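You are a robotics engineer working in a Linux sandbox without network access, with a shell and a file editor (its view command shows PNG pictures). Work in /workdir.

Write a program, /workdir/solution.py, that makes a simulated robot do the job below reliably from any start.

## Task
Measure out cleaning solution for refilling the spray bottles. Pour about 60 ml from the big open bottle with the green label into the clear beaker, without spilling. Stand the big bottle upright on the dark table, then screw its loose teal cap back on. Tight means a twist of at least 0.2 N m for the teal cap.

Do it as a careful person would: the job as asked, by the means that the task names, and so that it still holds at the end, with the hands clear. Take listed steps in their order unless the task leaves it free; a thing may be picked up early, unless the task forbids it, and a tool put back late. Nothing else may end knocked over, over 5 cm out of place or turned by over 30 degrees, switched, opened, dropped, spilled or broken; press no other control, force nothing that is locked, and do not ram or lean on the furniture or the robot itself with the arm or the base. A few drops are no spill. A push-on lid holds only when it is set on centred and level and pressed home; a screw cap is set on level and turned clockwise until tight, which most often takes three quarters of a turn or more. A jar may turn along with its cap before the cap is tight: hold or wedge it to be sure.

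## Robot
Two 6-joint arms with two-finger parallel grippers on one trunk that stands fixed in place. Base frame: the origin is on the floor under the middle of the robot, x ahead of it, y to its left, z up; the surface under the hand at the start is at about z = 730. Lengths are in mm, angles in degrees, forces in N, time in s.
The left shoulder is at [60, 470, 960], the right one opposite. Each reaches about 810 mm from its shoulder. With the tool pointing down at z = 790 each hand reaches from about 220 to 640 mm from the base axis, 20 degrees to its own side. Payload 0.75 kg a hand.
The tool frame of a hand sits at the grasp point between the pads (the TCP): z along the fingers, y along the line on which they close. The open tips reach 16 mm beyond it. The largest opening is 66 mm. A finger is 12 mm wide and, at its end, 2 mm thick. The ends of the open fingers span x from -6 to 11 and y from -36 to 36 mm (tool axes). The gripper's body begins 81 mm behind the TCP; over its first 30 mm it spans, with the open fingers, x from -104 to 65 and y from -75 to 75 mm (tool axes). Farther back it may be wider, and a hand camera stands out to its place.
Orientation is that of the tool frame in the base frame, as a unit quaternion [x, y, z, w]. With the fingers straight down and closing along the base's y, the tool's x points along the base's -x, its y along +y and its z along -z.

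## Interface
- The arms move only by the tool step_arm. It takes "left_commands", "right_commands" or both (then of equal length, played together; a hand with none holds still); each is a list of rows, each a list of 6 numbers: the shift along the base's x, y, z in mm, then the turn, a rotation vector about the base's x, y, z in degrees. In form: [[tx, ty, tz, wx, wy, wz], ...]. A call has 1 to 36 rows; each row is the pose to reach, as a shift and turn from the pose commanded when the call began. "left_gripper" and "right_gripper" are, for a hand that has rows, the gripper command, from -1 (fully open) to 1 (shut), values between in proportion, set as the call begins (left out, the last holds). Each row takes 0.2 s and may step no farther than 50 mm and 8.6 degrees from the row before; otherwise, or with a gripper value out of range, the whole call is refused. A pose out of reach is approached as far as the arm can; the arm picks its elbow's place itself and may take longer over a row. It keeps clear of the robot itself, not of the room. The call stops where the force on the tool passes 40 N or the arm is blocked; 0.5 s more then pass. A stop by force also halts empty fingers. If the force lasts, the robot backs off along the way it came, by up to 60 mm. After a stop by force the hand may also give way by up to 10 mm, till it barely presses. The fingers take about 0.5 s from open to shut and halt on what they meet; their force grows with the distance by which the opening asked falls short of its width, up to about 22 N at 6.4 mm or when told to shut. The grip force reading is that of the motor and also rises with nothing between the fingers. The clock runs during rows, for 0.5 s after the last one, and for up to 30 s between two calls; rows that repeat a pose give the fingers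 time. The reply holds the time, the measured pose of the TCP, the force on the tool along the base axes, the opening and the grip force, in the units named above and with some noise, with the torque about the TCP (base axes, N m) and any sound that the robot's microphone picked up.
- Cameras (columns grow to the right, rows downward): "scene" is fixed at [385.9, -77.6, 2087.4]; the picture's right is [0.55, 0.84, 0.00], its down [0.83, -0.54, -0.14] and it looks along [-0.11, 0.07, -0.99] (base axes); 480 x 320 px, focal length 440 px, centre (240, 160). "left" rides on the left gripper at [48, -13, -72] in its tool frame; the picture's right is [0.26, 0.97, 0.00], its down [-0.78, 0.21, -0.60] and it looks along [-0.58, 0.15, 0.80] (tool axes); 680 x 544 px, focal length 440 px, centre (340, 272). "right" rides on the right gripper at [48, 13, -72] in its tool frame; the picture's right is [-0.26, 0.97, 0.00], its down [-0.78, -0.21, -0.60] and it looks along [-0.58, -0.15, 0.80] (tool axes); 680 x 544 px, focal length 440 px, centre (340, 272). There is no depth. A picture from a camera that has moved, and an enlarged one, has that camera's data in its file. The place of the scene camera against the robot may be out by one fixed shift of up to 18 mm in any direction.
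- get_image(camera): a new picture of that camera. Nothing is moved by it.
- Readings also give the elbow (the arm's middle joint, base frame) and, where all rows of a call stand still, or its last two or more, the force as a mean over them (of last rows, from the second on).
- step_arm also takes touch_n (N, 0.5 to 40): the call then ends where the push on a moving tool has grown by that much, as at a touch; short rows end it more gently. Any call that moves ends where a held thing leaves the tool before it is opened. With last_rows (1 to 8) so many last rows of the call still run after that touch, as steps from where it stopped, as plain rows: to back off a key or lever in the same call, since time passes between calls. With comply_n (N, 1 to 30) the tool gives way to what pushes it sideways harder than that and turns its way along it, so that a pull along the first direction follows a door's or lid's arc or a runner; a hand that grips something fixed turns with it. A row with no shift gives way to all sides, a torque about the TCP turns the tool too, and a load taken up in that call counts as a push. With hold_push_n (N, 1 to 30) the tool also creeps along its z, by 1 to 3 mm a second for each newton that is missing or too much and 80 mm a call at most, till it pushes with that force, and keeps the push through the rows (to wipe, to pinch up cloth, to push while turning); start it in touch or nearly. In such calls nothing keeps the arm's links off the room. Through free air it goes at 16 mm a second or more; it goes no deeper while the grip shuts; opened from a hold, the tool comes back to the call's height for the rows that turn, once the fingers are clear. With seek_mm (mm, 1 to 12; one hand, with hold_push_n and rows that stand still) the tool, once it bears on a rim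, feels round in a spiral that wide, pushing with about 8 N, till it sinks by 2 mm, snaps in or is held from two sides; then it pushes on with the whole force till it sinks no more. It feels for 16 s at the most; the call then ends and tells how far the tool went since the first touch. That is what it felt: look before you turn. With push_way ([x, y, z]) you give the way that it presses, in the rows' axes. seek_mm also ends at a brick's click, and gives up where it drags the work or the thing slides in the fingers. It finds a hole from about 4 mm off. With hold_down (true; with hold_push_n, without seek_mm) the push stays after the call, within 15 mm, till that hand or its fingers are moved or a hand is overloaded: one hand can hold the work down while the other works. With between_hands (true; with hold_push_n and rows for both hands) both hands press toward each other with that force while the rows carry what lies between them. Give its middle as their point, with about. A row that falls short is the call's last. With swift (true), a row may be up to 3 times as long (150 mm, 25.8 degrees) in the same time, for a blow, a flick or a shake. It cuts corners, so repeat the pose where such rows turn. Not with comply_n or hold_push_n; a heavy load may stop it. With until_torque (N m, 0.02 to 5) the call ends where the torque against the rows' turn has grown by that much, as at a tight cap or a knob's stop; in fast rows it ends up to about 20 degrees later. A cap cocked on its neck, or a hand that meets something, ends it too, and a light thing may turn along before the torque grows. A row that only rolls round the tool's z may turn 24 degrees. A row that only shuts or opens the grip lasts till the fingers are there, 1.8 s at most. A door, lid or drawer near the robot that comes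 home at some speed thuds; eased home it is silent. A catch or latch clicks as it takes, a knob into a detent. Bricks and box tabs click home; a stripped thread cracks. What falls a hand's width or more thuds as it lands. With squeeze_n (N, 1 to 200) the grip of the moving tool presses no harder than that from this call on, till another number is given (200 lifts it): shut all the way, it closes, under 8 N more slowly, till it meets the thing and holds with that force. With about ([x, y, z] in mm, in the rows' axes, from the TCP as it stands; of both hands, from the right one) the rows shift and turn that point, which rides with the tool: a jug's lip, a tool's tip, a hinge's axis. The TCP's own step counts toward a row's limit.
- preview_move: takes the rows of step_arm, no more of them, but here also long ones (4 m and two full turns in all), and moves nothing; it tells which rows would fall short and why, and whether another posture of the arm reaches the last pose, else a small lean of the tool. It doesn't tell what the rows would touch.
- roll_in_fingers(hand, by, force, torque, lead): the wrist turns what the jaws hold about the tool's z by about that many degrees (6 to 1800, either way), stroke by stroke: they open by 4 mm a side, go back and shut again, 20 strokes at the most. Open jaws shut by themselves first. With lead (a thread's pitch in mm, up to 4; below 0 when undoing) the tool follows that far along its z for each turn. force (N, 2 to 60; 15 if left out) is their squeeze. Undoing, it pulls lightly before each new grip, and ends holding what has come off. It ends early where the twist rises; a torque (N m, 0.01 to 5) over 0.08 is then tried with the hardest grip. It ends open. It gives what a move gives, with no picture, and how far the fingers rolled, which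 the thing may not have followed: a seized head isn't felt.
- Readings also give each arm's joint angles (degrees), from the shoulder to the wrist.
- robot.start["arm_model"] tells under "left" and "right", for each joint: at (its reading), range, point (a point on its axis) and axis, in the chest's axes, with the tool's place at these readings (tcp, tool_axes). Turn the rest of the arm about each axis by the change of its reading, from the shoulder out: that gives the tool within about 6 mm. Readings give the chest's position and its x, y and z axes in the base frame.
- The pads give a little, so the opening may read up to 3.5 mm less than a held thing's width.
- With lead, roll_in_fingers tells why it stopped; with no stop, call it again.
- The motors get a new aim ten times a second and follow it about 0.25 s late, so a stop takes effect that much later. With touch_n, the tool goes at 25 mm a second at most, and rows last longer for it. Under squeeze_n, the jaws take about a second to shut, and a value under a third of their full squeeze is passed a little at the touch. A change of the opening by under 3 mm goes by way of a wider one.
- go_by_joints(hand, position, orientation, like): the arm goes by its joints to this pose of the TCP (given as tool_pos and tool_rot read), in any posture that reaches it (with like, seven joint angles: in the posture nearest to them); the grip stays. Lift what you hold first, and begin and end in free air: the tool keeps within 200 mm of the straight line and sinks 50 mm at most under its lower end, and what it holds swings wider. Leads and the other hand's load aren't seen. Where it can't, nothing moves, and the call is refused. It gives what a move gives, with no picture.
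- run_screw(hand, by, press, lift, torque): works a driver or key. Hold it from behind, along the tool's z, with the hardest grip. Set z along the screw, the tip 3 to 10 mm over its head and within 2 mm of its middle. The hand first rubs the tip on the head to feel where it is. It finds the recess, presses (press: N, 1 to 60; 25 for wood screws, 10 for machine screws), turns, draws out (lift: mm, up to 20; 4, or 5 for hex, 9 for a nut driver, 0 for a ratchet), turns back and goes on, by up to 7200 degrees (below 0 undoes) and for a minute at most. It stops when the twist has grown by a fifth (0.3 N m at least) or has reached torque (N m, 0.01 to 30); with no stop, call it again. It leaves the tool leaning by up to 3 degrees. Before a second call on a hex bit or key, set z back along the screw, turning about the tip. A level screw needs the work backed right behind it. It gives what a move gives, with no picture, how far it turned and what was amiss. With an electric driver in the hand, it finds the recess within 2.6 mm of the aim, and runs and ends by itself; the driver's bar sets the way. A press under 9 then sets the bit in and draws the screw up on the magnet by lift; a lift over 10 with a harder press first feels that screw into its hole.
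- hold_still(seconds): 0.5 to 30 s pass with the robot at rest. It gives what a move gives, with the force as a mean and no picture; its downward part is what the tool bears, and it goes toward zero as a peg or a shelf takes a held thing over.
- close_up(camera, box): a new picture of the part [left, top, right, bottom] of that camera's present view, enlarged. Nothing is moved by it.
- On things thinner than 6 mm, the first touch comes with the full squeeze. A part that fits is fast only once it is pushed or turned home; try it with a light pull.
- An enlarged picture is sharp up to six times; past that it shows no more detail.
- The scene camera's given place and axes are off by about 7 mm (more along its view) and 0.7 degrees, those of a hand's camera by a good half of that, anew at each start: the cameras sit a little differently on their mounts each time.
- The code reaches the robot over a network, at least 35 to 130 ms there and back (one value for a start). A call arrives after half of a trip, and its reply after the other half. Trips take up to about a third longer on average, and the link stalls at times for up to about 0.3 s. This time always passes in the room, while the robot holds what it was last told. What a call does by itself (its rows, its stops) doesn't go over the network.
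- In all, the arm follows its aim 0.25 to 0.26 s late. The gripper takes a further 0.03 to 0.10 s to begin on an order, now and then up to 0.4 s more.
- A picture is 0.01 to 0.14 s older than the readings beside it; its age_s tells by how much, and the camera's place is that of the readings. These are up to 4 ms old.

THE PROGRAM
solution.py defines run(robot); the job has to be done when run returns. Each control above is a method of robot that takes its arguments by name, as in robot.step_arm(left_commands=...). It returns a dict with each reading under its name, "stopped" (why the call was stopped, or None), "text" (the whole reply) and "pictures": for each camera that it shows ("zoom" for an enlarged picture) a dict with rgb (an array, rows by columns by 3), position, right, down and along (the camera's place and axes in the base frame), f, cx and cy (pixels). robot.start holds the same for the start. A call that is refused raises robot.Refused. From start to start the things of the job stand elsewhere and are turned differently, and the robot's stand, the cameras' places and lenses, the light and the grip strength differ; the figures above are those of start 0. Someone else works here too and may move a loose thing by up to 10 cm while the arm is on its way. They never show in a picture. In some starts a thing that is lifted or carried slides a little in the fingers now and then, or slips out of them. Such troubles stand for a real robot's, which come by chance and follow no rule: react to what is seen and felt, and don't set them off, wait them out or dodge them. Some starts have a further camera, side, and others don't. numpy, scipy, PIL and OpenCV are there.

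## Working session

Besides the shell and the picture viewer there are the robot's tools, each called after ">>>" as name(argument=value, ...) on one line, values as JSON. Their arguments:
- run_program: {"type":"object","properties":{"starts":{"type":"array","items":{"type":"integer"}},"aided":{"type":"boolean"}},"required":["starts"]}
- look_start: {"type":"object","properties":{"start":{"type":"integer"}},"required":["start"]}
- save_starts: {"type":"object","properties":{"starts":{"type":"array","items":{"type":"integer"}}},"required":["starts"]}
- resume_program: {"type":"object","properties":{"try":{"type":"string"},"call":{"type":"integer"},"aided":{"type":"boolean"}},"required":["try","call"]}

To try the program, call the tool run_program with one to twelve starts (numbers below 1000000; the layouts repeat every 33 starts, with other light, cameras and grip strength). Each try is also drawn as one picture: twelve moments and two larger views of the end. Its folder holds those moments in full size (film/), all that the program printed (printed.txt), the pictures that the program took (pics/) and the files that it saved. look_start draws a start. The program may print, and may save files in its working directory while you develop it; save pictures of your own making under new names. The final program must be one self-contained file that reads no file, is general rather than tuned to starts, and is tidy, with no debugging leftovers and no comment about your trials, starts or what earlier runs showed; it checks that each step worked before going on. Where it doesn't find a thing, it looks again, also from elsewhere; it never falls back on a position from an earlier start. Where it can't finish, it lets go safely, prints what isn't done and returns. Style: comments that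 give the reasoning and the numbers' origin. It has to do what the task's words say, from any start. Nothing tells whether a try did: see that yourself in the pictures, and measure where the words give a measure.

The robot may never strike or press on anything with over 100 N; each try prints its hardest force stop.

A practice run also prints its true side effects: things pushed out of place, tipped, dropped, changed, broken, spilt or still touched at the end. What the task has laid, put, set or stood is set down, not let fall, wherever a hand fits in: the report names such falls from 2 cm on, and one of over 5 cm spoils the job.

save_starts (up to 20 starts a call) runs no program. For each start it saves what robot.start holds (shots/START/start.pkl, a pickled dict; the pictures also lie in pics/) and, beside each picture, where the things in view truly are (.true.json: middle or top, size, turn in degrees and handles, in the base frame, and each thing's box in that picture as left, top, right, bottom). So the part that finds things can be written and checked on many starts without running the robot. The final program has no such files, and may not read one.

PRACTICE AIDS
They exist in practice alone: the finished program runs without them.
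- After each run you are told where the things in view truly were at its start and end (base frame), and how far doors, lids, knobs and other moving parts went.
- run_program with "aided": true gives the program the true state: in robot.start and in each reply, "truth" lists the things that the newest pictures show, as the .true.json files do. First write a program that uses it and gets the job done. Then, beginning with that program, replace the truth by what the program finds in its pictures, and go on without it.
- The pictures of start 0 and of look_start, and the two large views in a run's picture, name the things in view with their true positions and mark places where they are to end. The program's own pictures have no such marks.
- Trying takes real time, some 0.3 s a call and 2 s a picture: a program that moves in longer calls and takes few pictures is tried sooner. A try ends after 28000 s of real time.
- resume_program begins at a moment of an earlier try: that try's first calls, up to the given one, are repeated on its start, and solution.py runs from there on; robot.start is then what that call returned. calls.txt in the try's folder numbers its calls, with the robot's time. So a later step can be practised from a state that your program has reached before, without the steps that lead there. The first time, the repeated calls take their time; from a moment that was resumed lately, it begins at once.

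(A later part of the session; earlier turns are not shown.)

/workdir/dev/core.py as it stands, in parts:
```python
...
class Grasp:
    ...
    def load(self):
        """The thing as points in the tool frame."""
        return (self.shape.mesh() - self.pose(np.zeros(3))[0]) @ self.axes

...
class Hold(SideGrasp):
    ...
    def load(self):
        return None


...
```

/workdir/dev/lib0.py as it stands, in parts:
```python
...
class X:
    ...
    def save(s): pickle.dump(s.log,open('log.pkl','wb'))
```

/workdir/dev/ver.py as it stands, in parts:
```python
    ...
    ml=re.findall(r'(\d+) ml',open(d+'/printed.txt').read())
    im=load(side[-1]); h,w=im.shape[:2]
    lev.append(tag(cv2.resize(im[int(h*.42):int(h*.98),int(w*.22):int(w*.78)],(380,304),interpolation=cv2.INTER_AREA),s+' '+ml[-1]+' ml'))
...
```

View /tmp/lev.png

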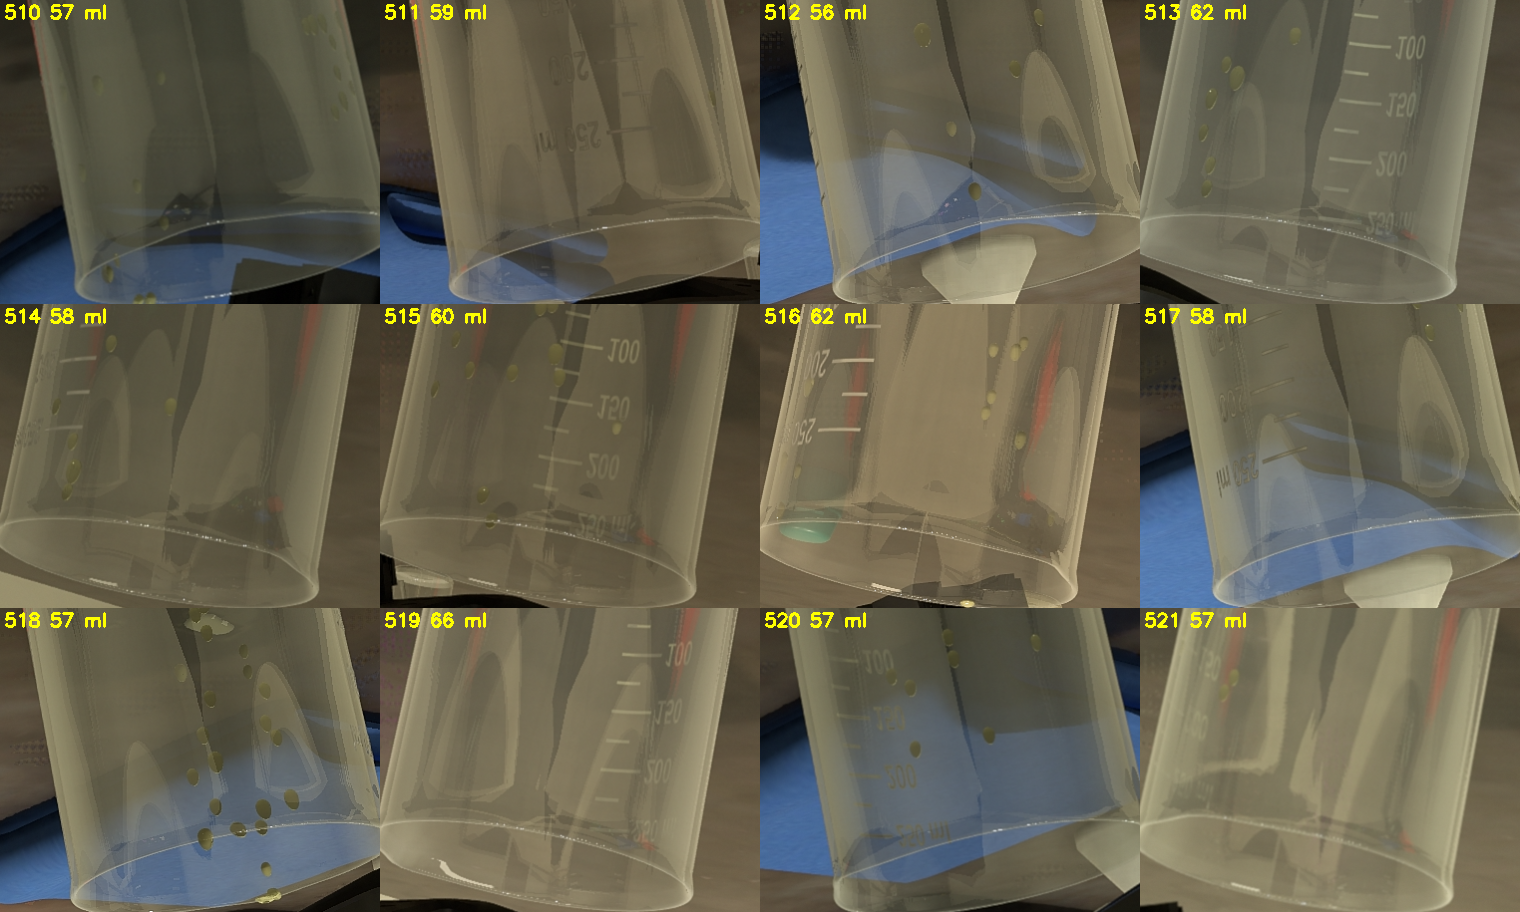

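View /tmp/end.png

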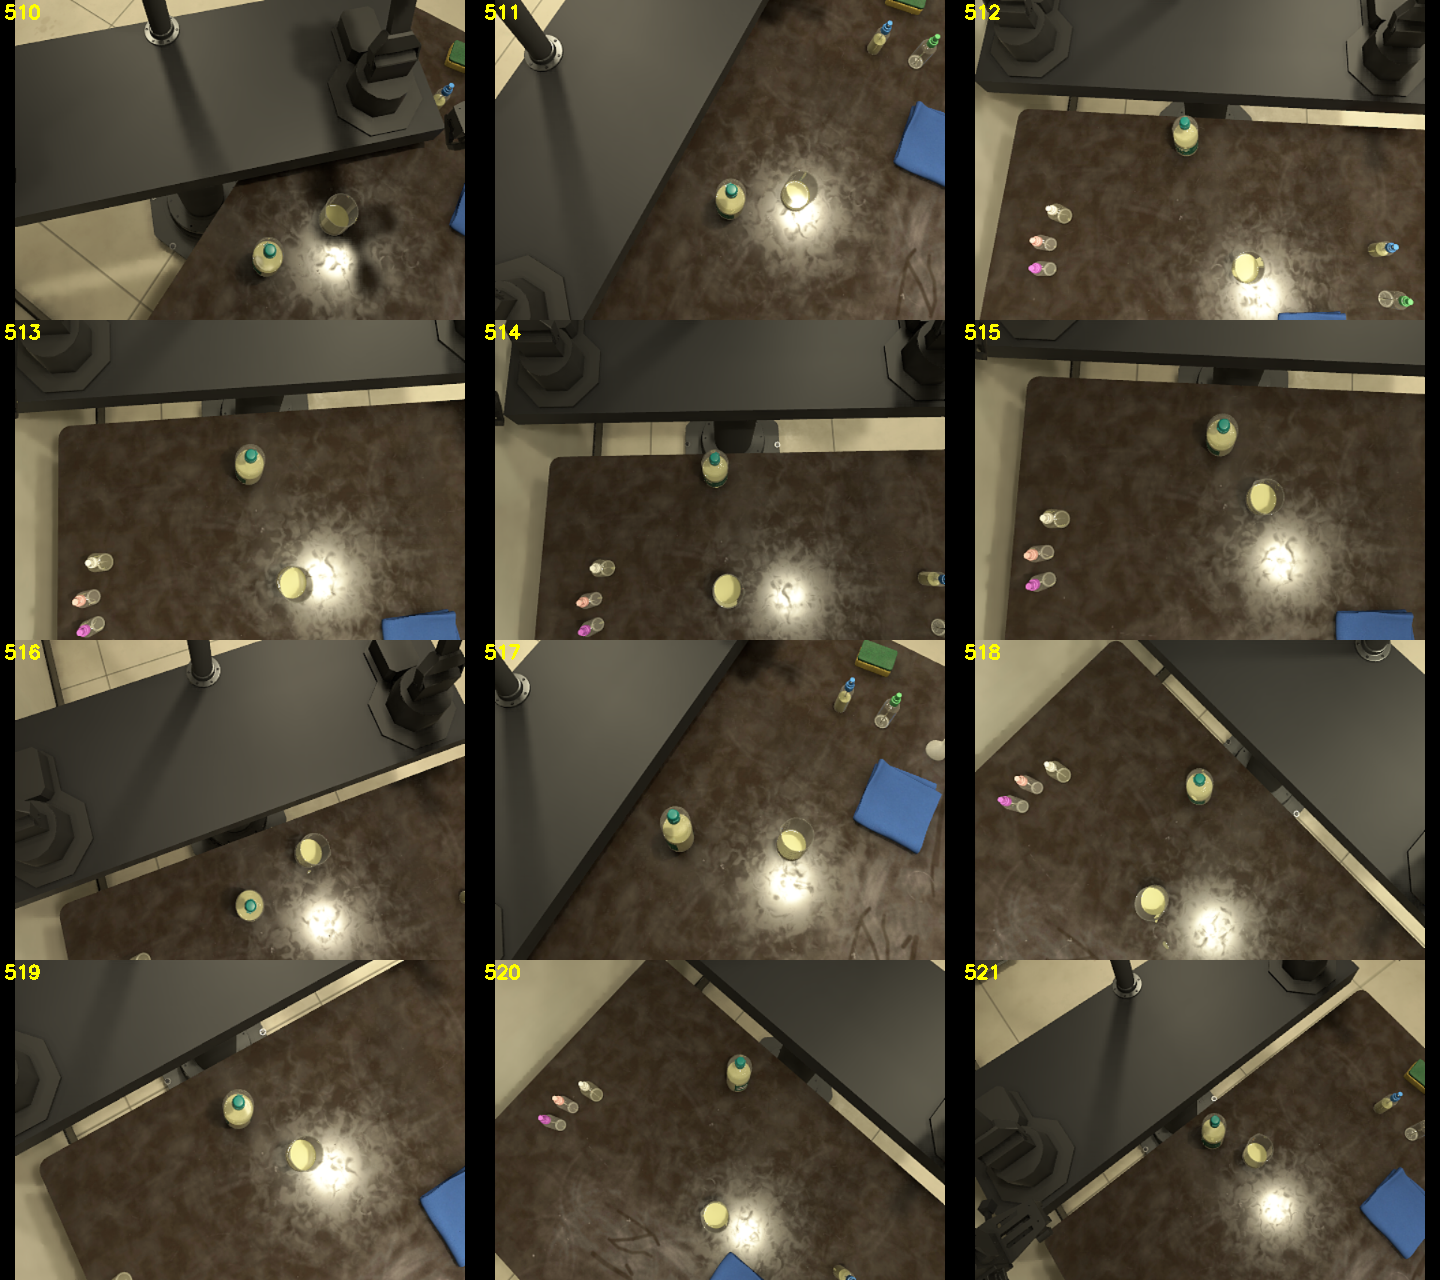

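```bash
cd /workdir; sed -i 's/im=load(side\[-1\]); h,w=im.shape\[:2\]/im=load(side[-1])[::-1,::-1]; im=np.uint8(np.clip(im*(170\/np.percentile(im,90)),0,255)); h,w=im.shape[:2]/' dev/ver.py; python3 dev/ver.py 050; python3 - <<'EOF'
# scene close-ups of the beaker after the pour
import glob,json,re,numpy as np,cv2
from PIL import Image
B={510:(301,321),511:(447,21),512:(578,117),513:(582,3),514:(585,-48),515:(449,28),516:(293,114),517:(527,71),518:(592,31),519:(468,8),520:(634,112),521:(393,13)}
ims=[]
for s,b in B.items():
    best=None
    for f in sorted(glob.glob(f'runs/050_start{s}/pics/*_zoom.json')):
        j=json.load(open(f)); 
        if j['position'][2]<1200: continue
        d=np.array([*b,777])-j['position']; z=d@j['along']; u=j['cx']+j['f']*(d@j['right'])/z; v=j['cy']+j['f']*(d@j['down'])/z
        if abs(u-240)<70 and abs(v-160)<70: best=f
    im=np.array(Image.open(best.replace('.json','.png')).convert('RGB')); im=cv2.resize(im,(330,220),interpolation=cv2.INTER_AREA); cv2.putText(im,f'{s} {best[-13:-10]}',(4,18),0,0.6,(255,255,0),2); ims.append(im)
Image.fromarray(np.vstack([np.hstack(ims[i:i+4]) for i in range(0,12,4)])).save('/tmp/a.png')
EOF
```

```text
(no output)
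```

View /tmp/lev.png

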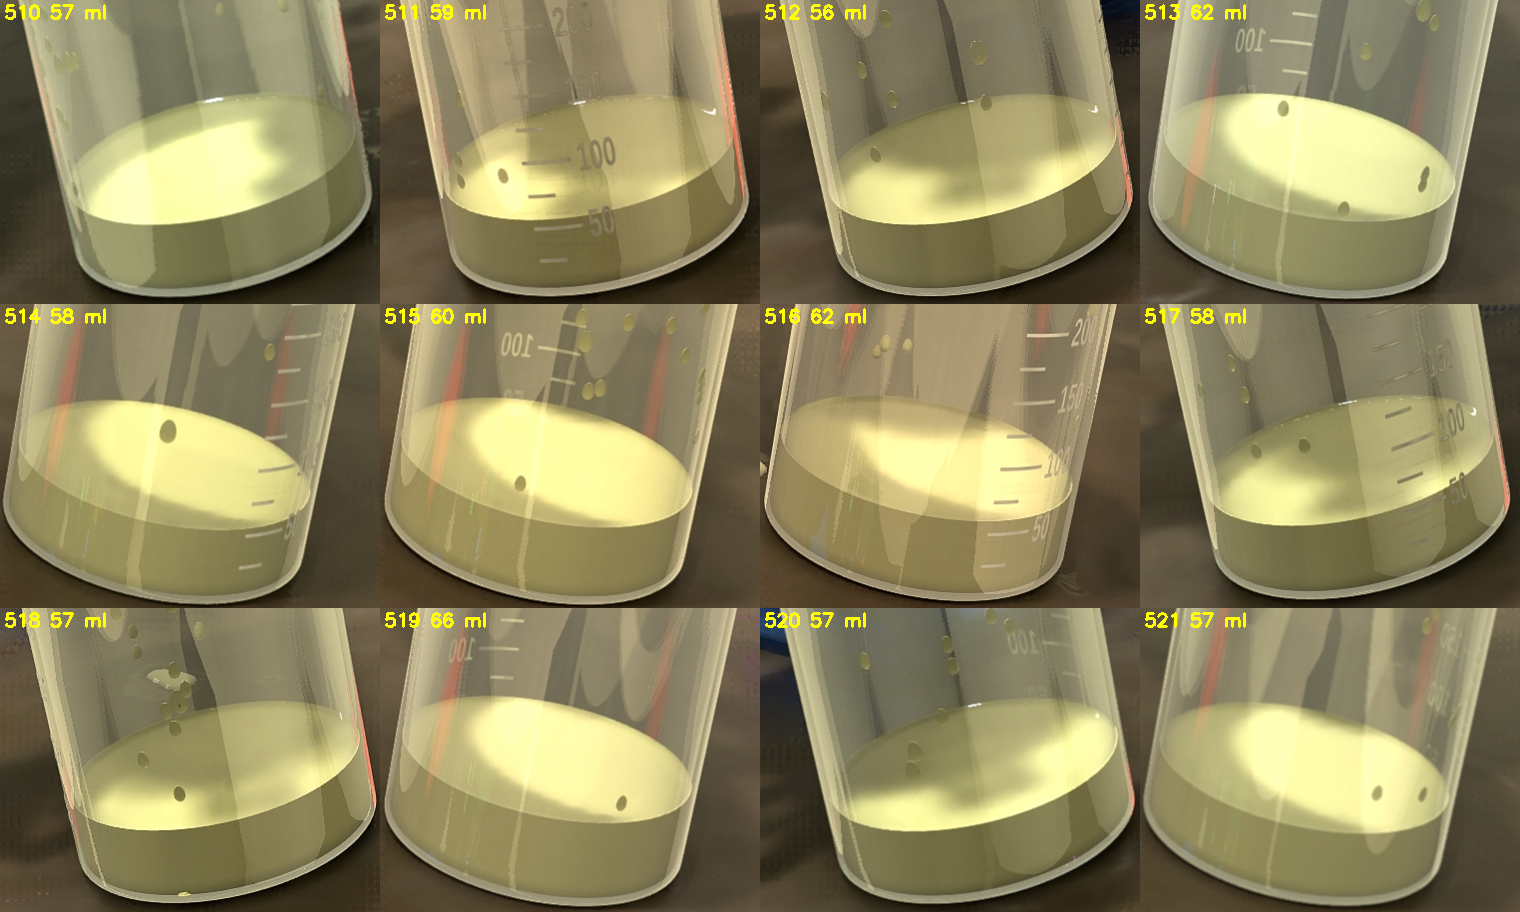

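View /tmp/a.png

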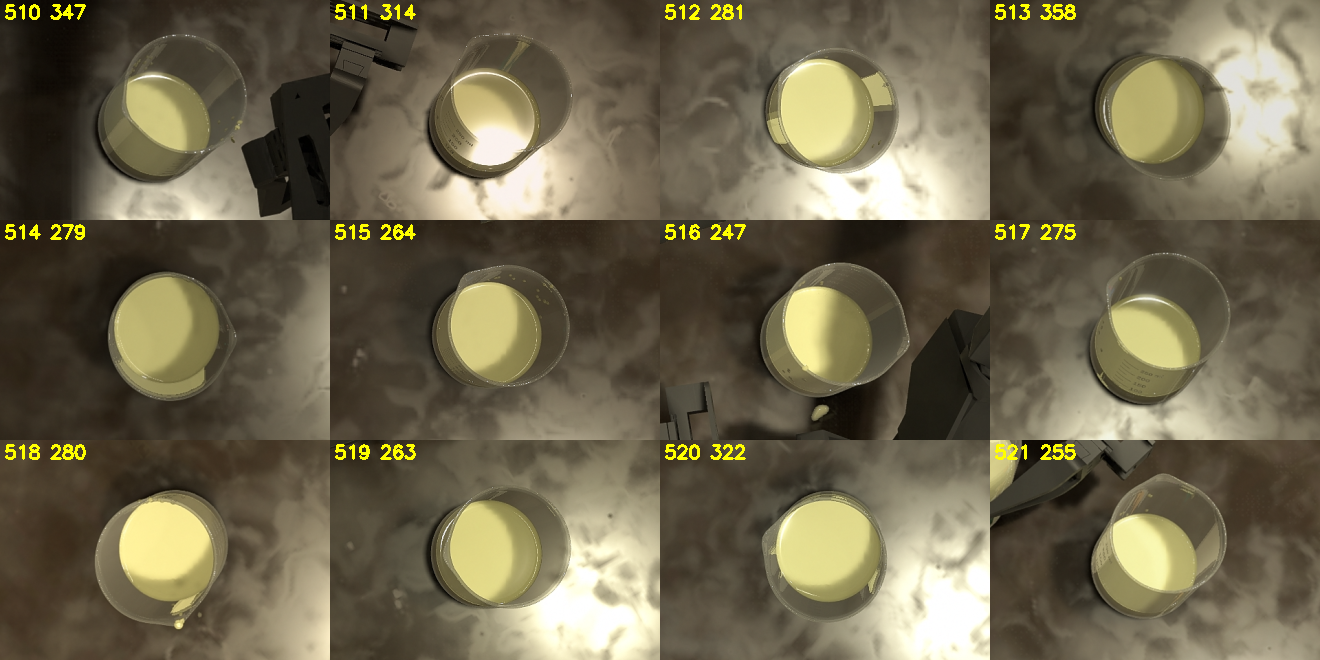

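```bash
cd /workdir && cmp solution.py dev/final_v1.py && echo same && wc -l solution.py && python3 -m py_compile solution.py && echo compiles && grep -nE "open\(|pickle|truth|\.json|imread|imwrite|np\.load|np\.save" solution.py | head; ls runs | tail -14; sed -n 1,40p solution.py
```

```text
same
1970 solution.py
compiles
049_start507
049_start508
050_start510
050_start511
050_start512
050_start513
050_start514
050_start515
050_start516
050_start517
050_start518
050_start519
050_start520
050_start521
"""Pour about 60 ml from the big bottle into the beaker, stand the bottle on the table and screw its cap on.

1. Both hands look over the table. Their pictures calibrate the arms and the cameras, and show where
   the bottle, the beaker and the cap are, and what else is in the way.
2. One hand takes the bottle from the side and rolls it over the beaker, while the other's camera reads
   the level. The bottle is then stood where both hands reach it.
3. One hand holds the bottle; the other sets the cap on the neck and turns it till the twist is enough.

Each step is checked. After a mishap the hands put down what they hold, and the table is looked over anew.
Lengths are in mm and angles in degrees, in the base frame unless said otherwise.
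"""

import time
from contextlib import suppress
from copy import copy
from functools import cached_property
from itertools import product

import cv2
import numpy as np
from scipy.optimize import least_squares
from scipy.spatial.distance import cdist
from scipy.spatial.transform import Rotation

TABLE_Z = 730.0            # given in the task
UP = np.array([0.0, 0.0, 1.0])
HANDS = ("left", "right")


class Failure(Exception):
    """A step could not be done."""


class Stopped(Failure):
    """An arm was stopped on its way."""


# ---------------------------------------------------------------- geometry

def turn(vector):
```

```bash
cd /workdir && for d in runs/050_*; do echo "== $d"; tail -n 4 $d/printed.txt; done; grep -niE "trial|earlier run|start [0-9]|runs? show|debug|todo" solution.py | head
```

```text
== runs/050_start510
Done: 57 ml are in the beaker, and the bottle stands capped.
== runs/050_start511
Done: 59 ml are in the beaker, and the bottle stands capped.
== runs/050_start512
Done: 56 ml are in the beaker, and the bottle stands capped.
== runs/050_start513
Attempt 1: the bottle has slid by 16 mm in the fingers
Done: 62 ml are in the beaker, and the bottle stands capped.
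== runs/050_start514
Done: 58 ml are in the beaker, and the bottle stands capped.
== runs/050_start515
Done: 60 ml are in the beaker, and the bottle stands capped.
== runs/050_start516
Done: 62 ml are in the beaker, and the bottle stands capped.
== runs/050_start517
Done: 58 ml are in the beaker, and the bottle stands capped.
== runs/050_start518
Done: 57 ml are in the beaker, and the bottle stands capped.
== runs/050_start519
Done: 66 ml are in the beaker, and the bottle stands capped.
== runs/050_start520
Done: 57 ml are in the beaker, and the bottle stands capped.
== runs/050_start521
Done: 57 ml are in the beaker, and the bottle stands capped.
```

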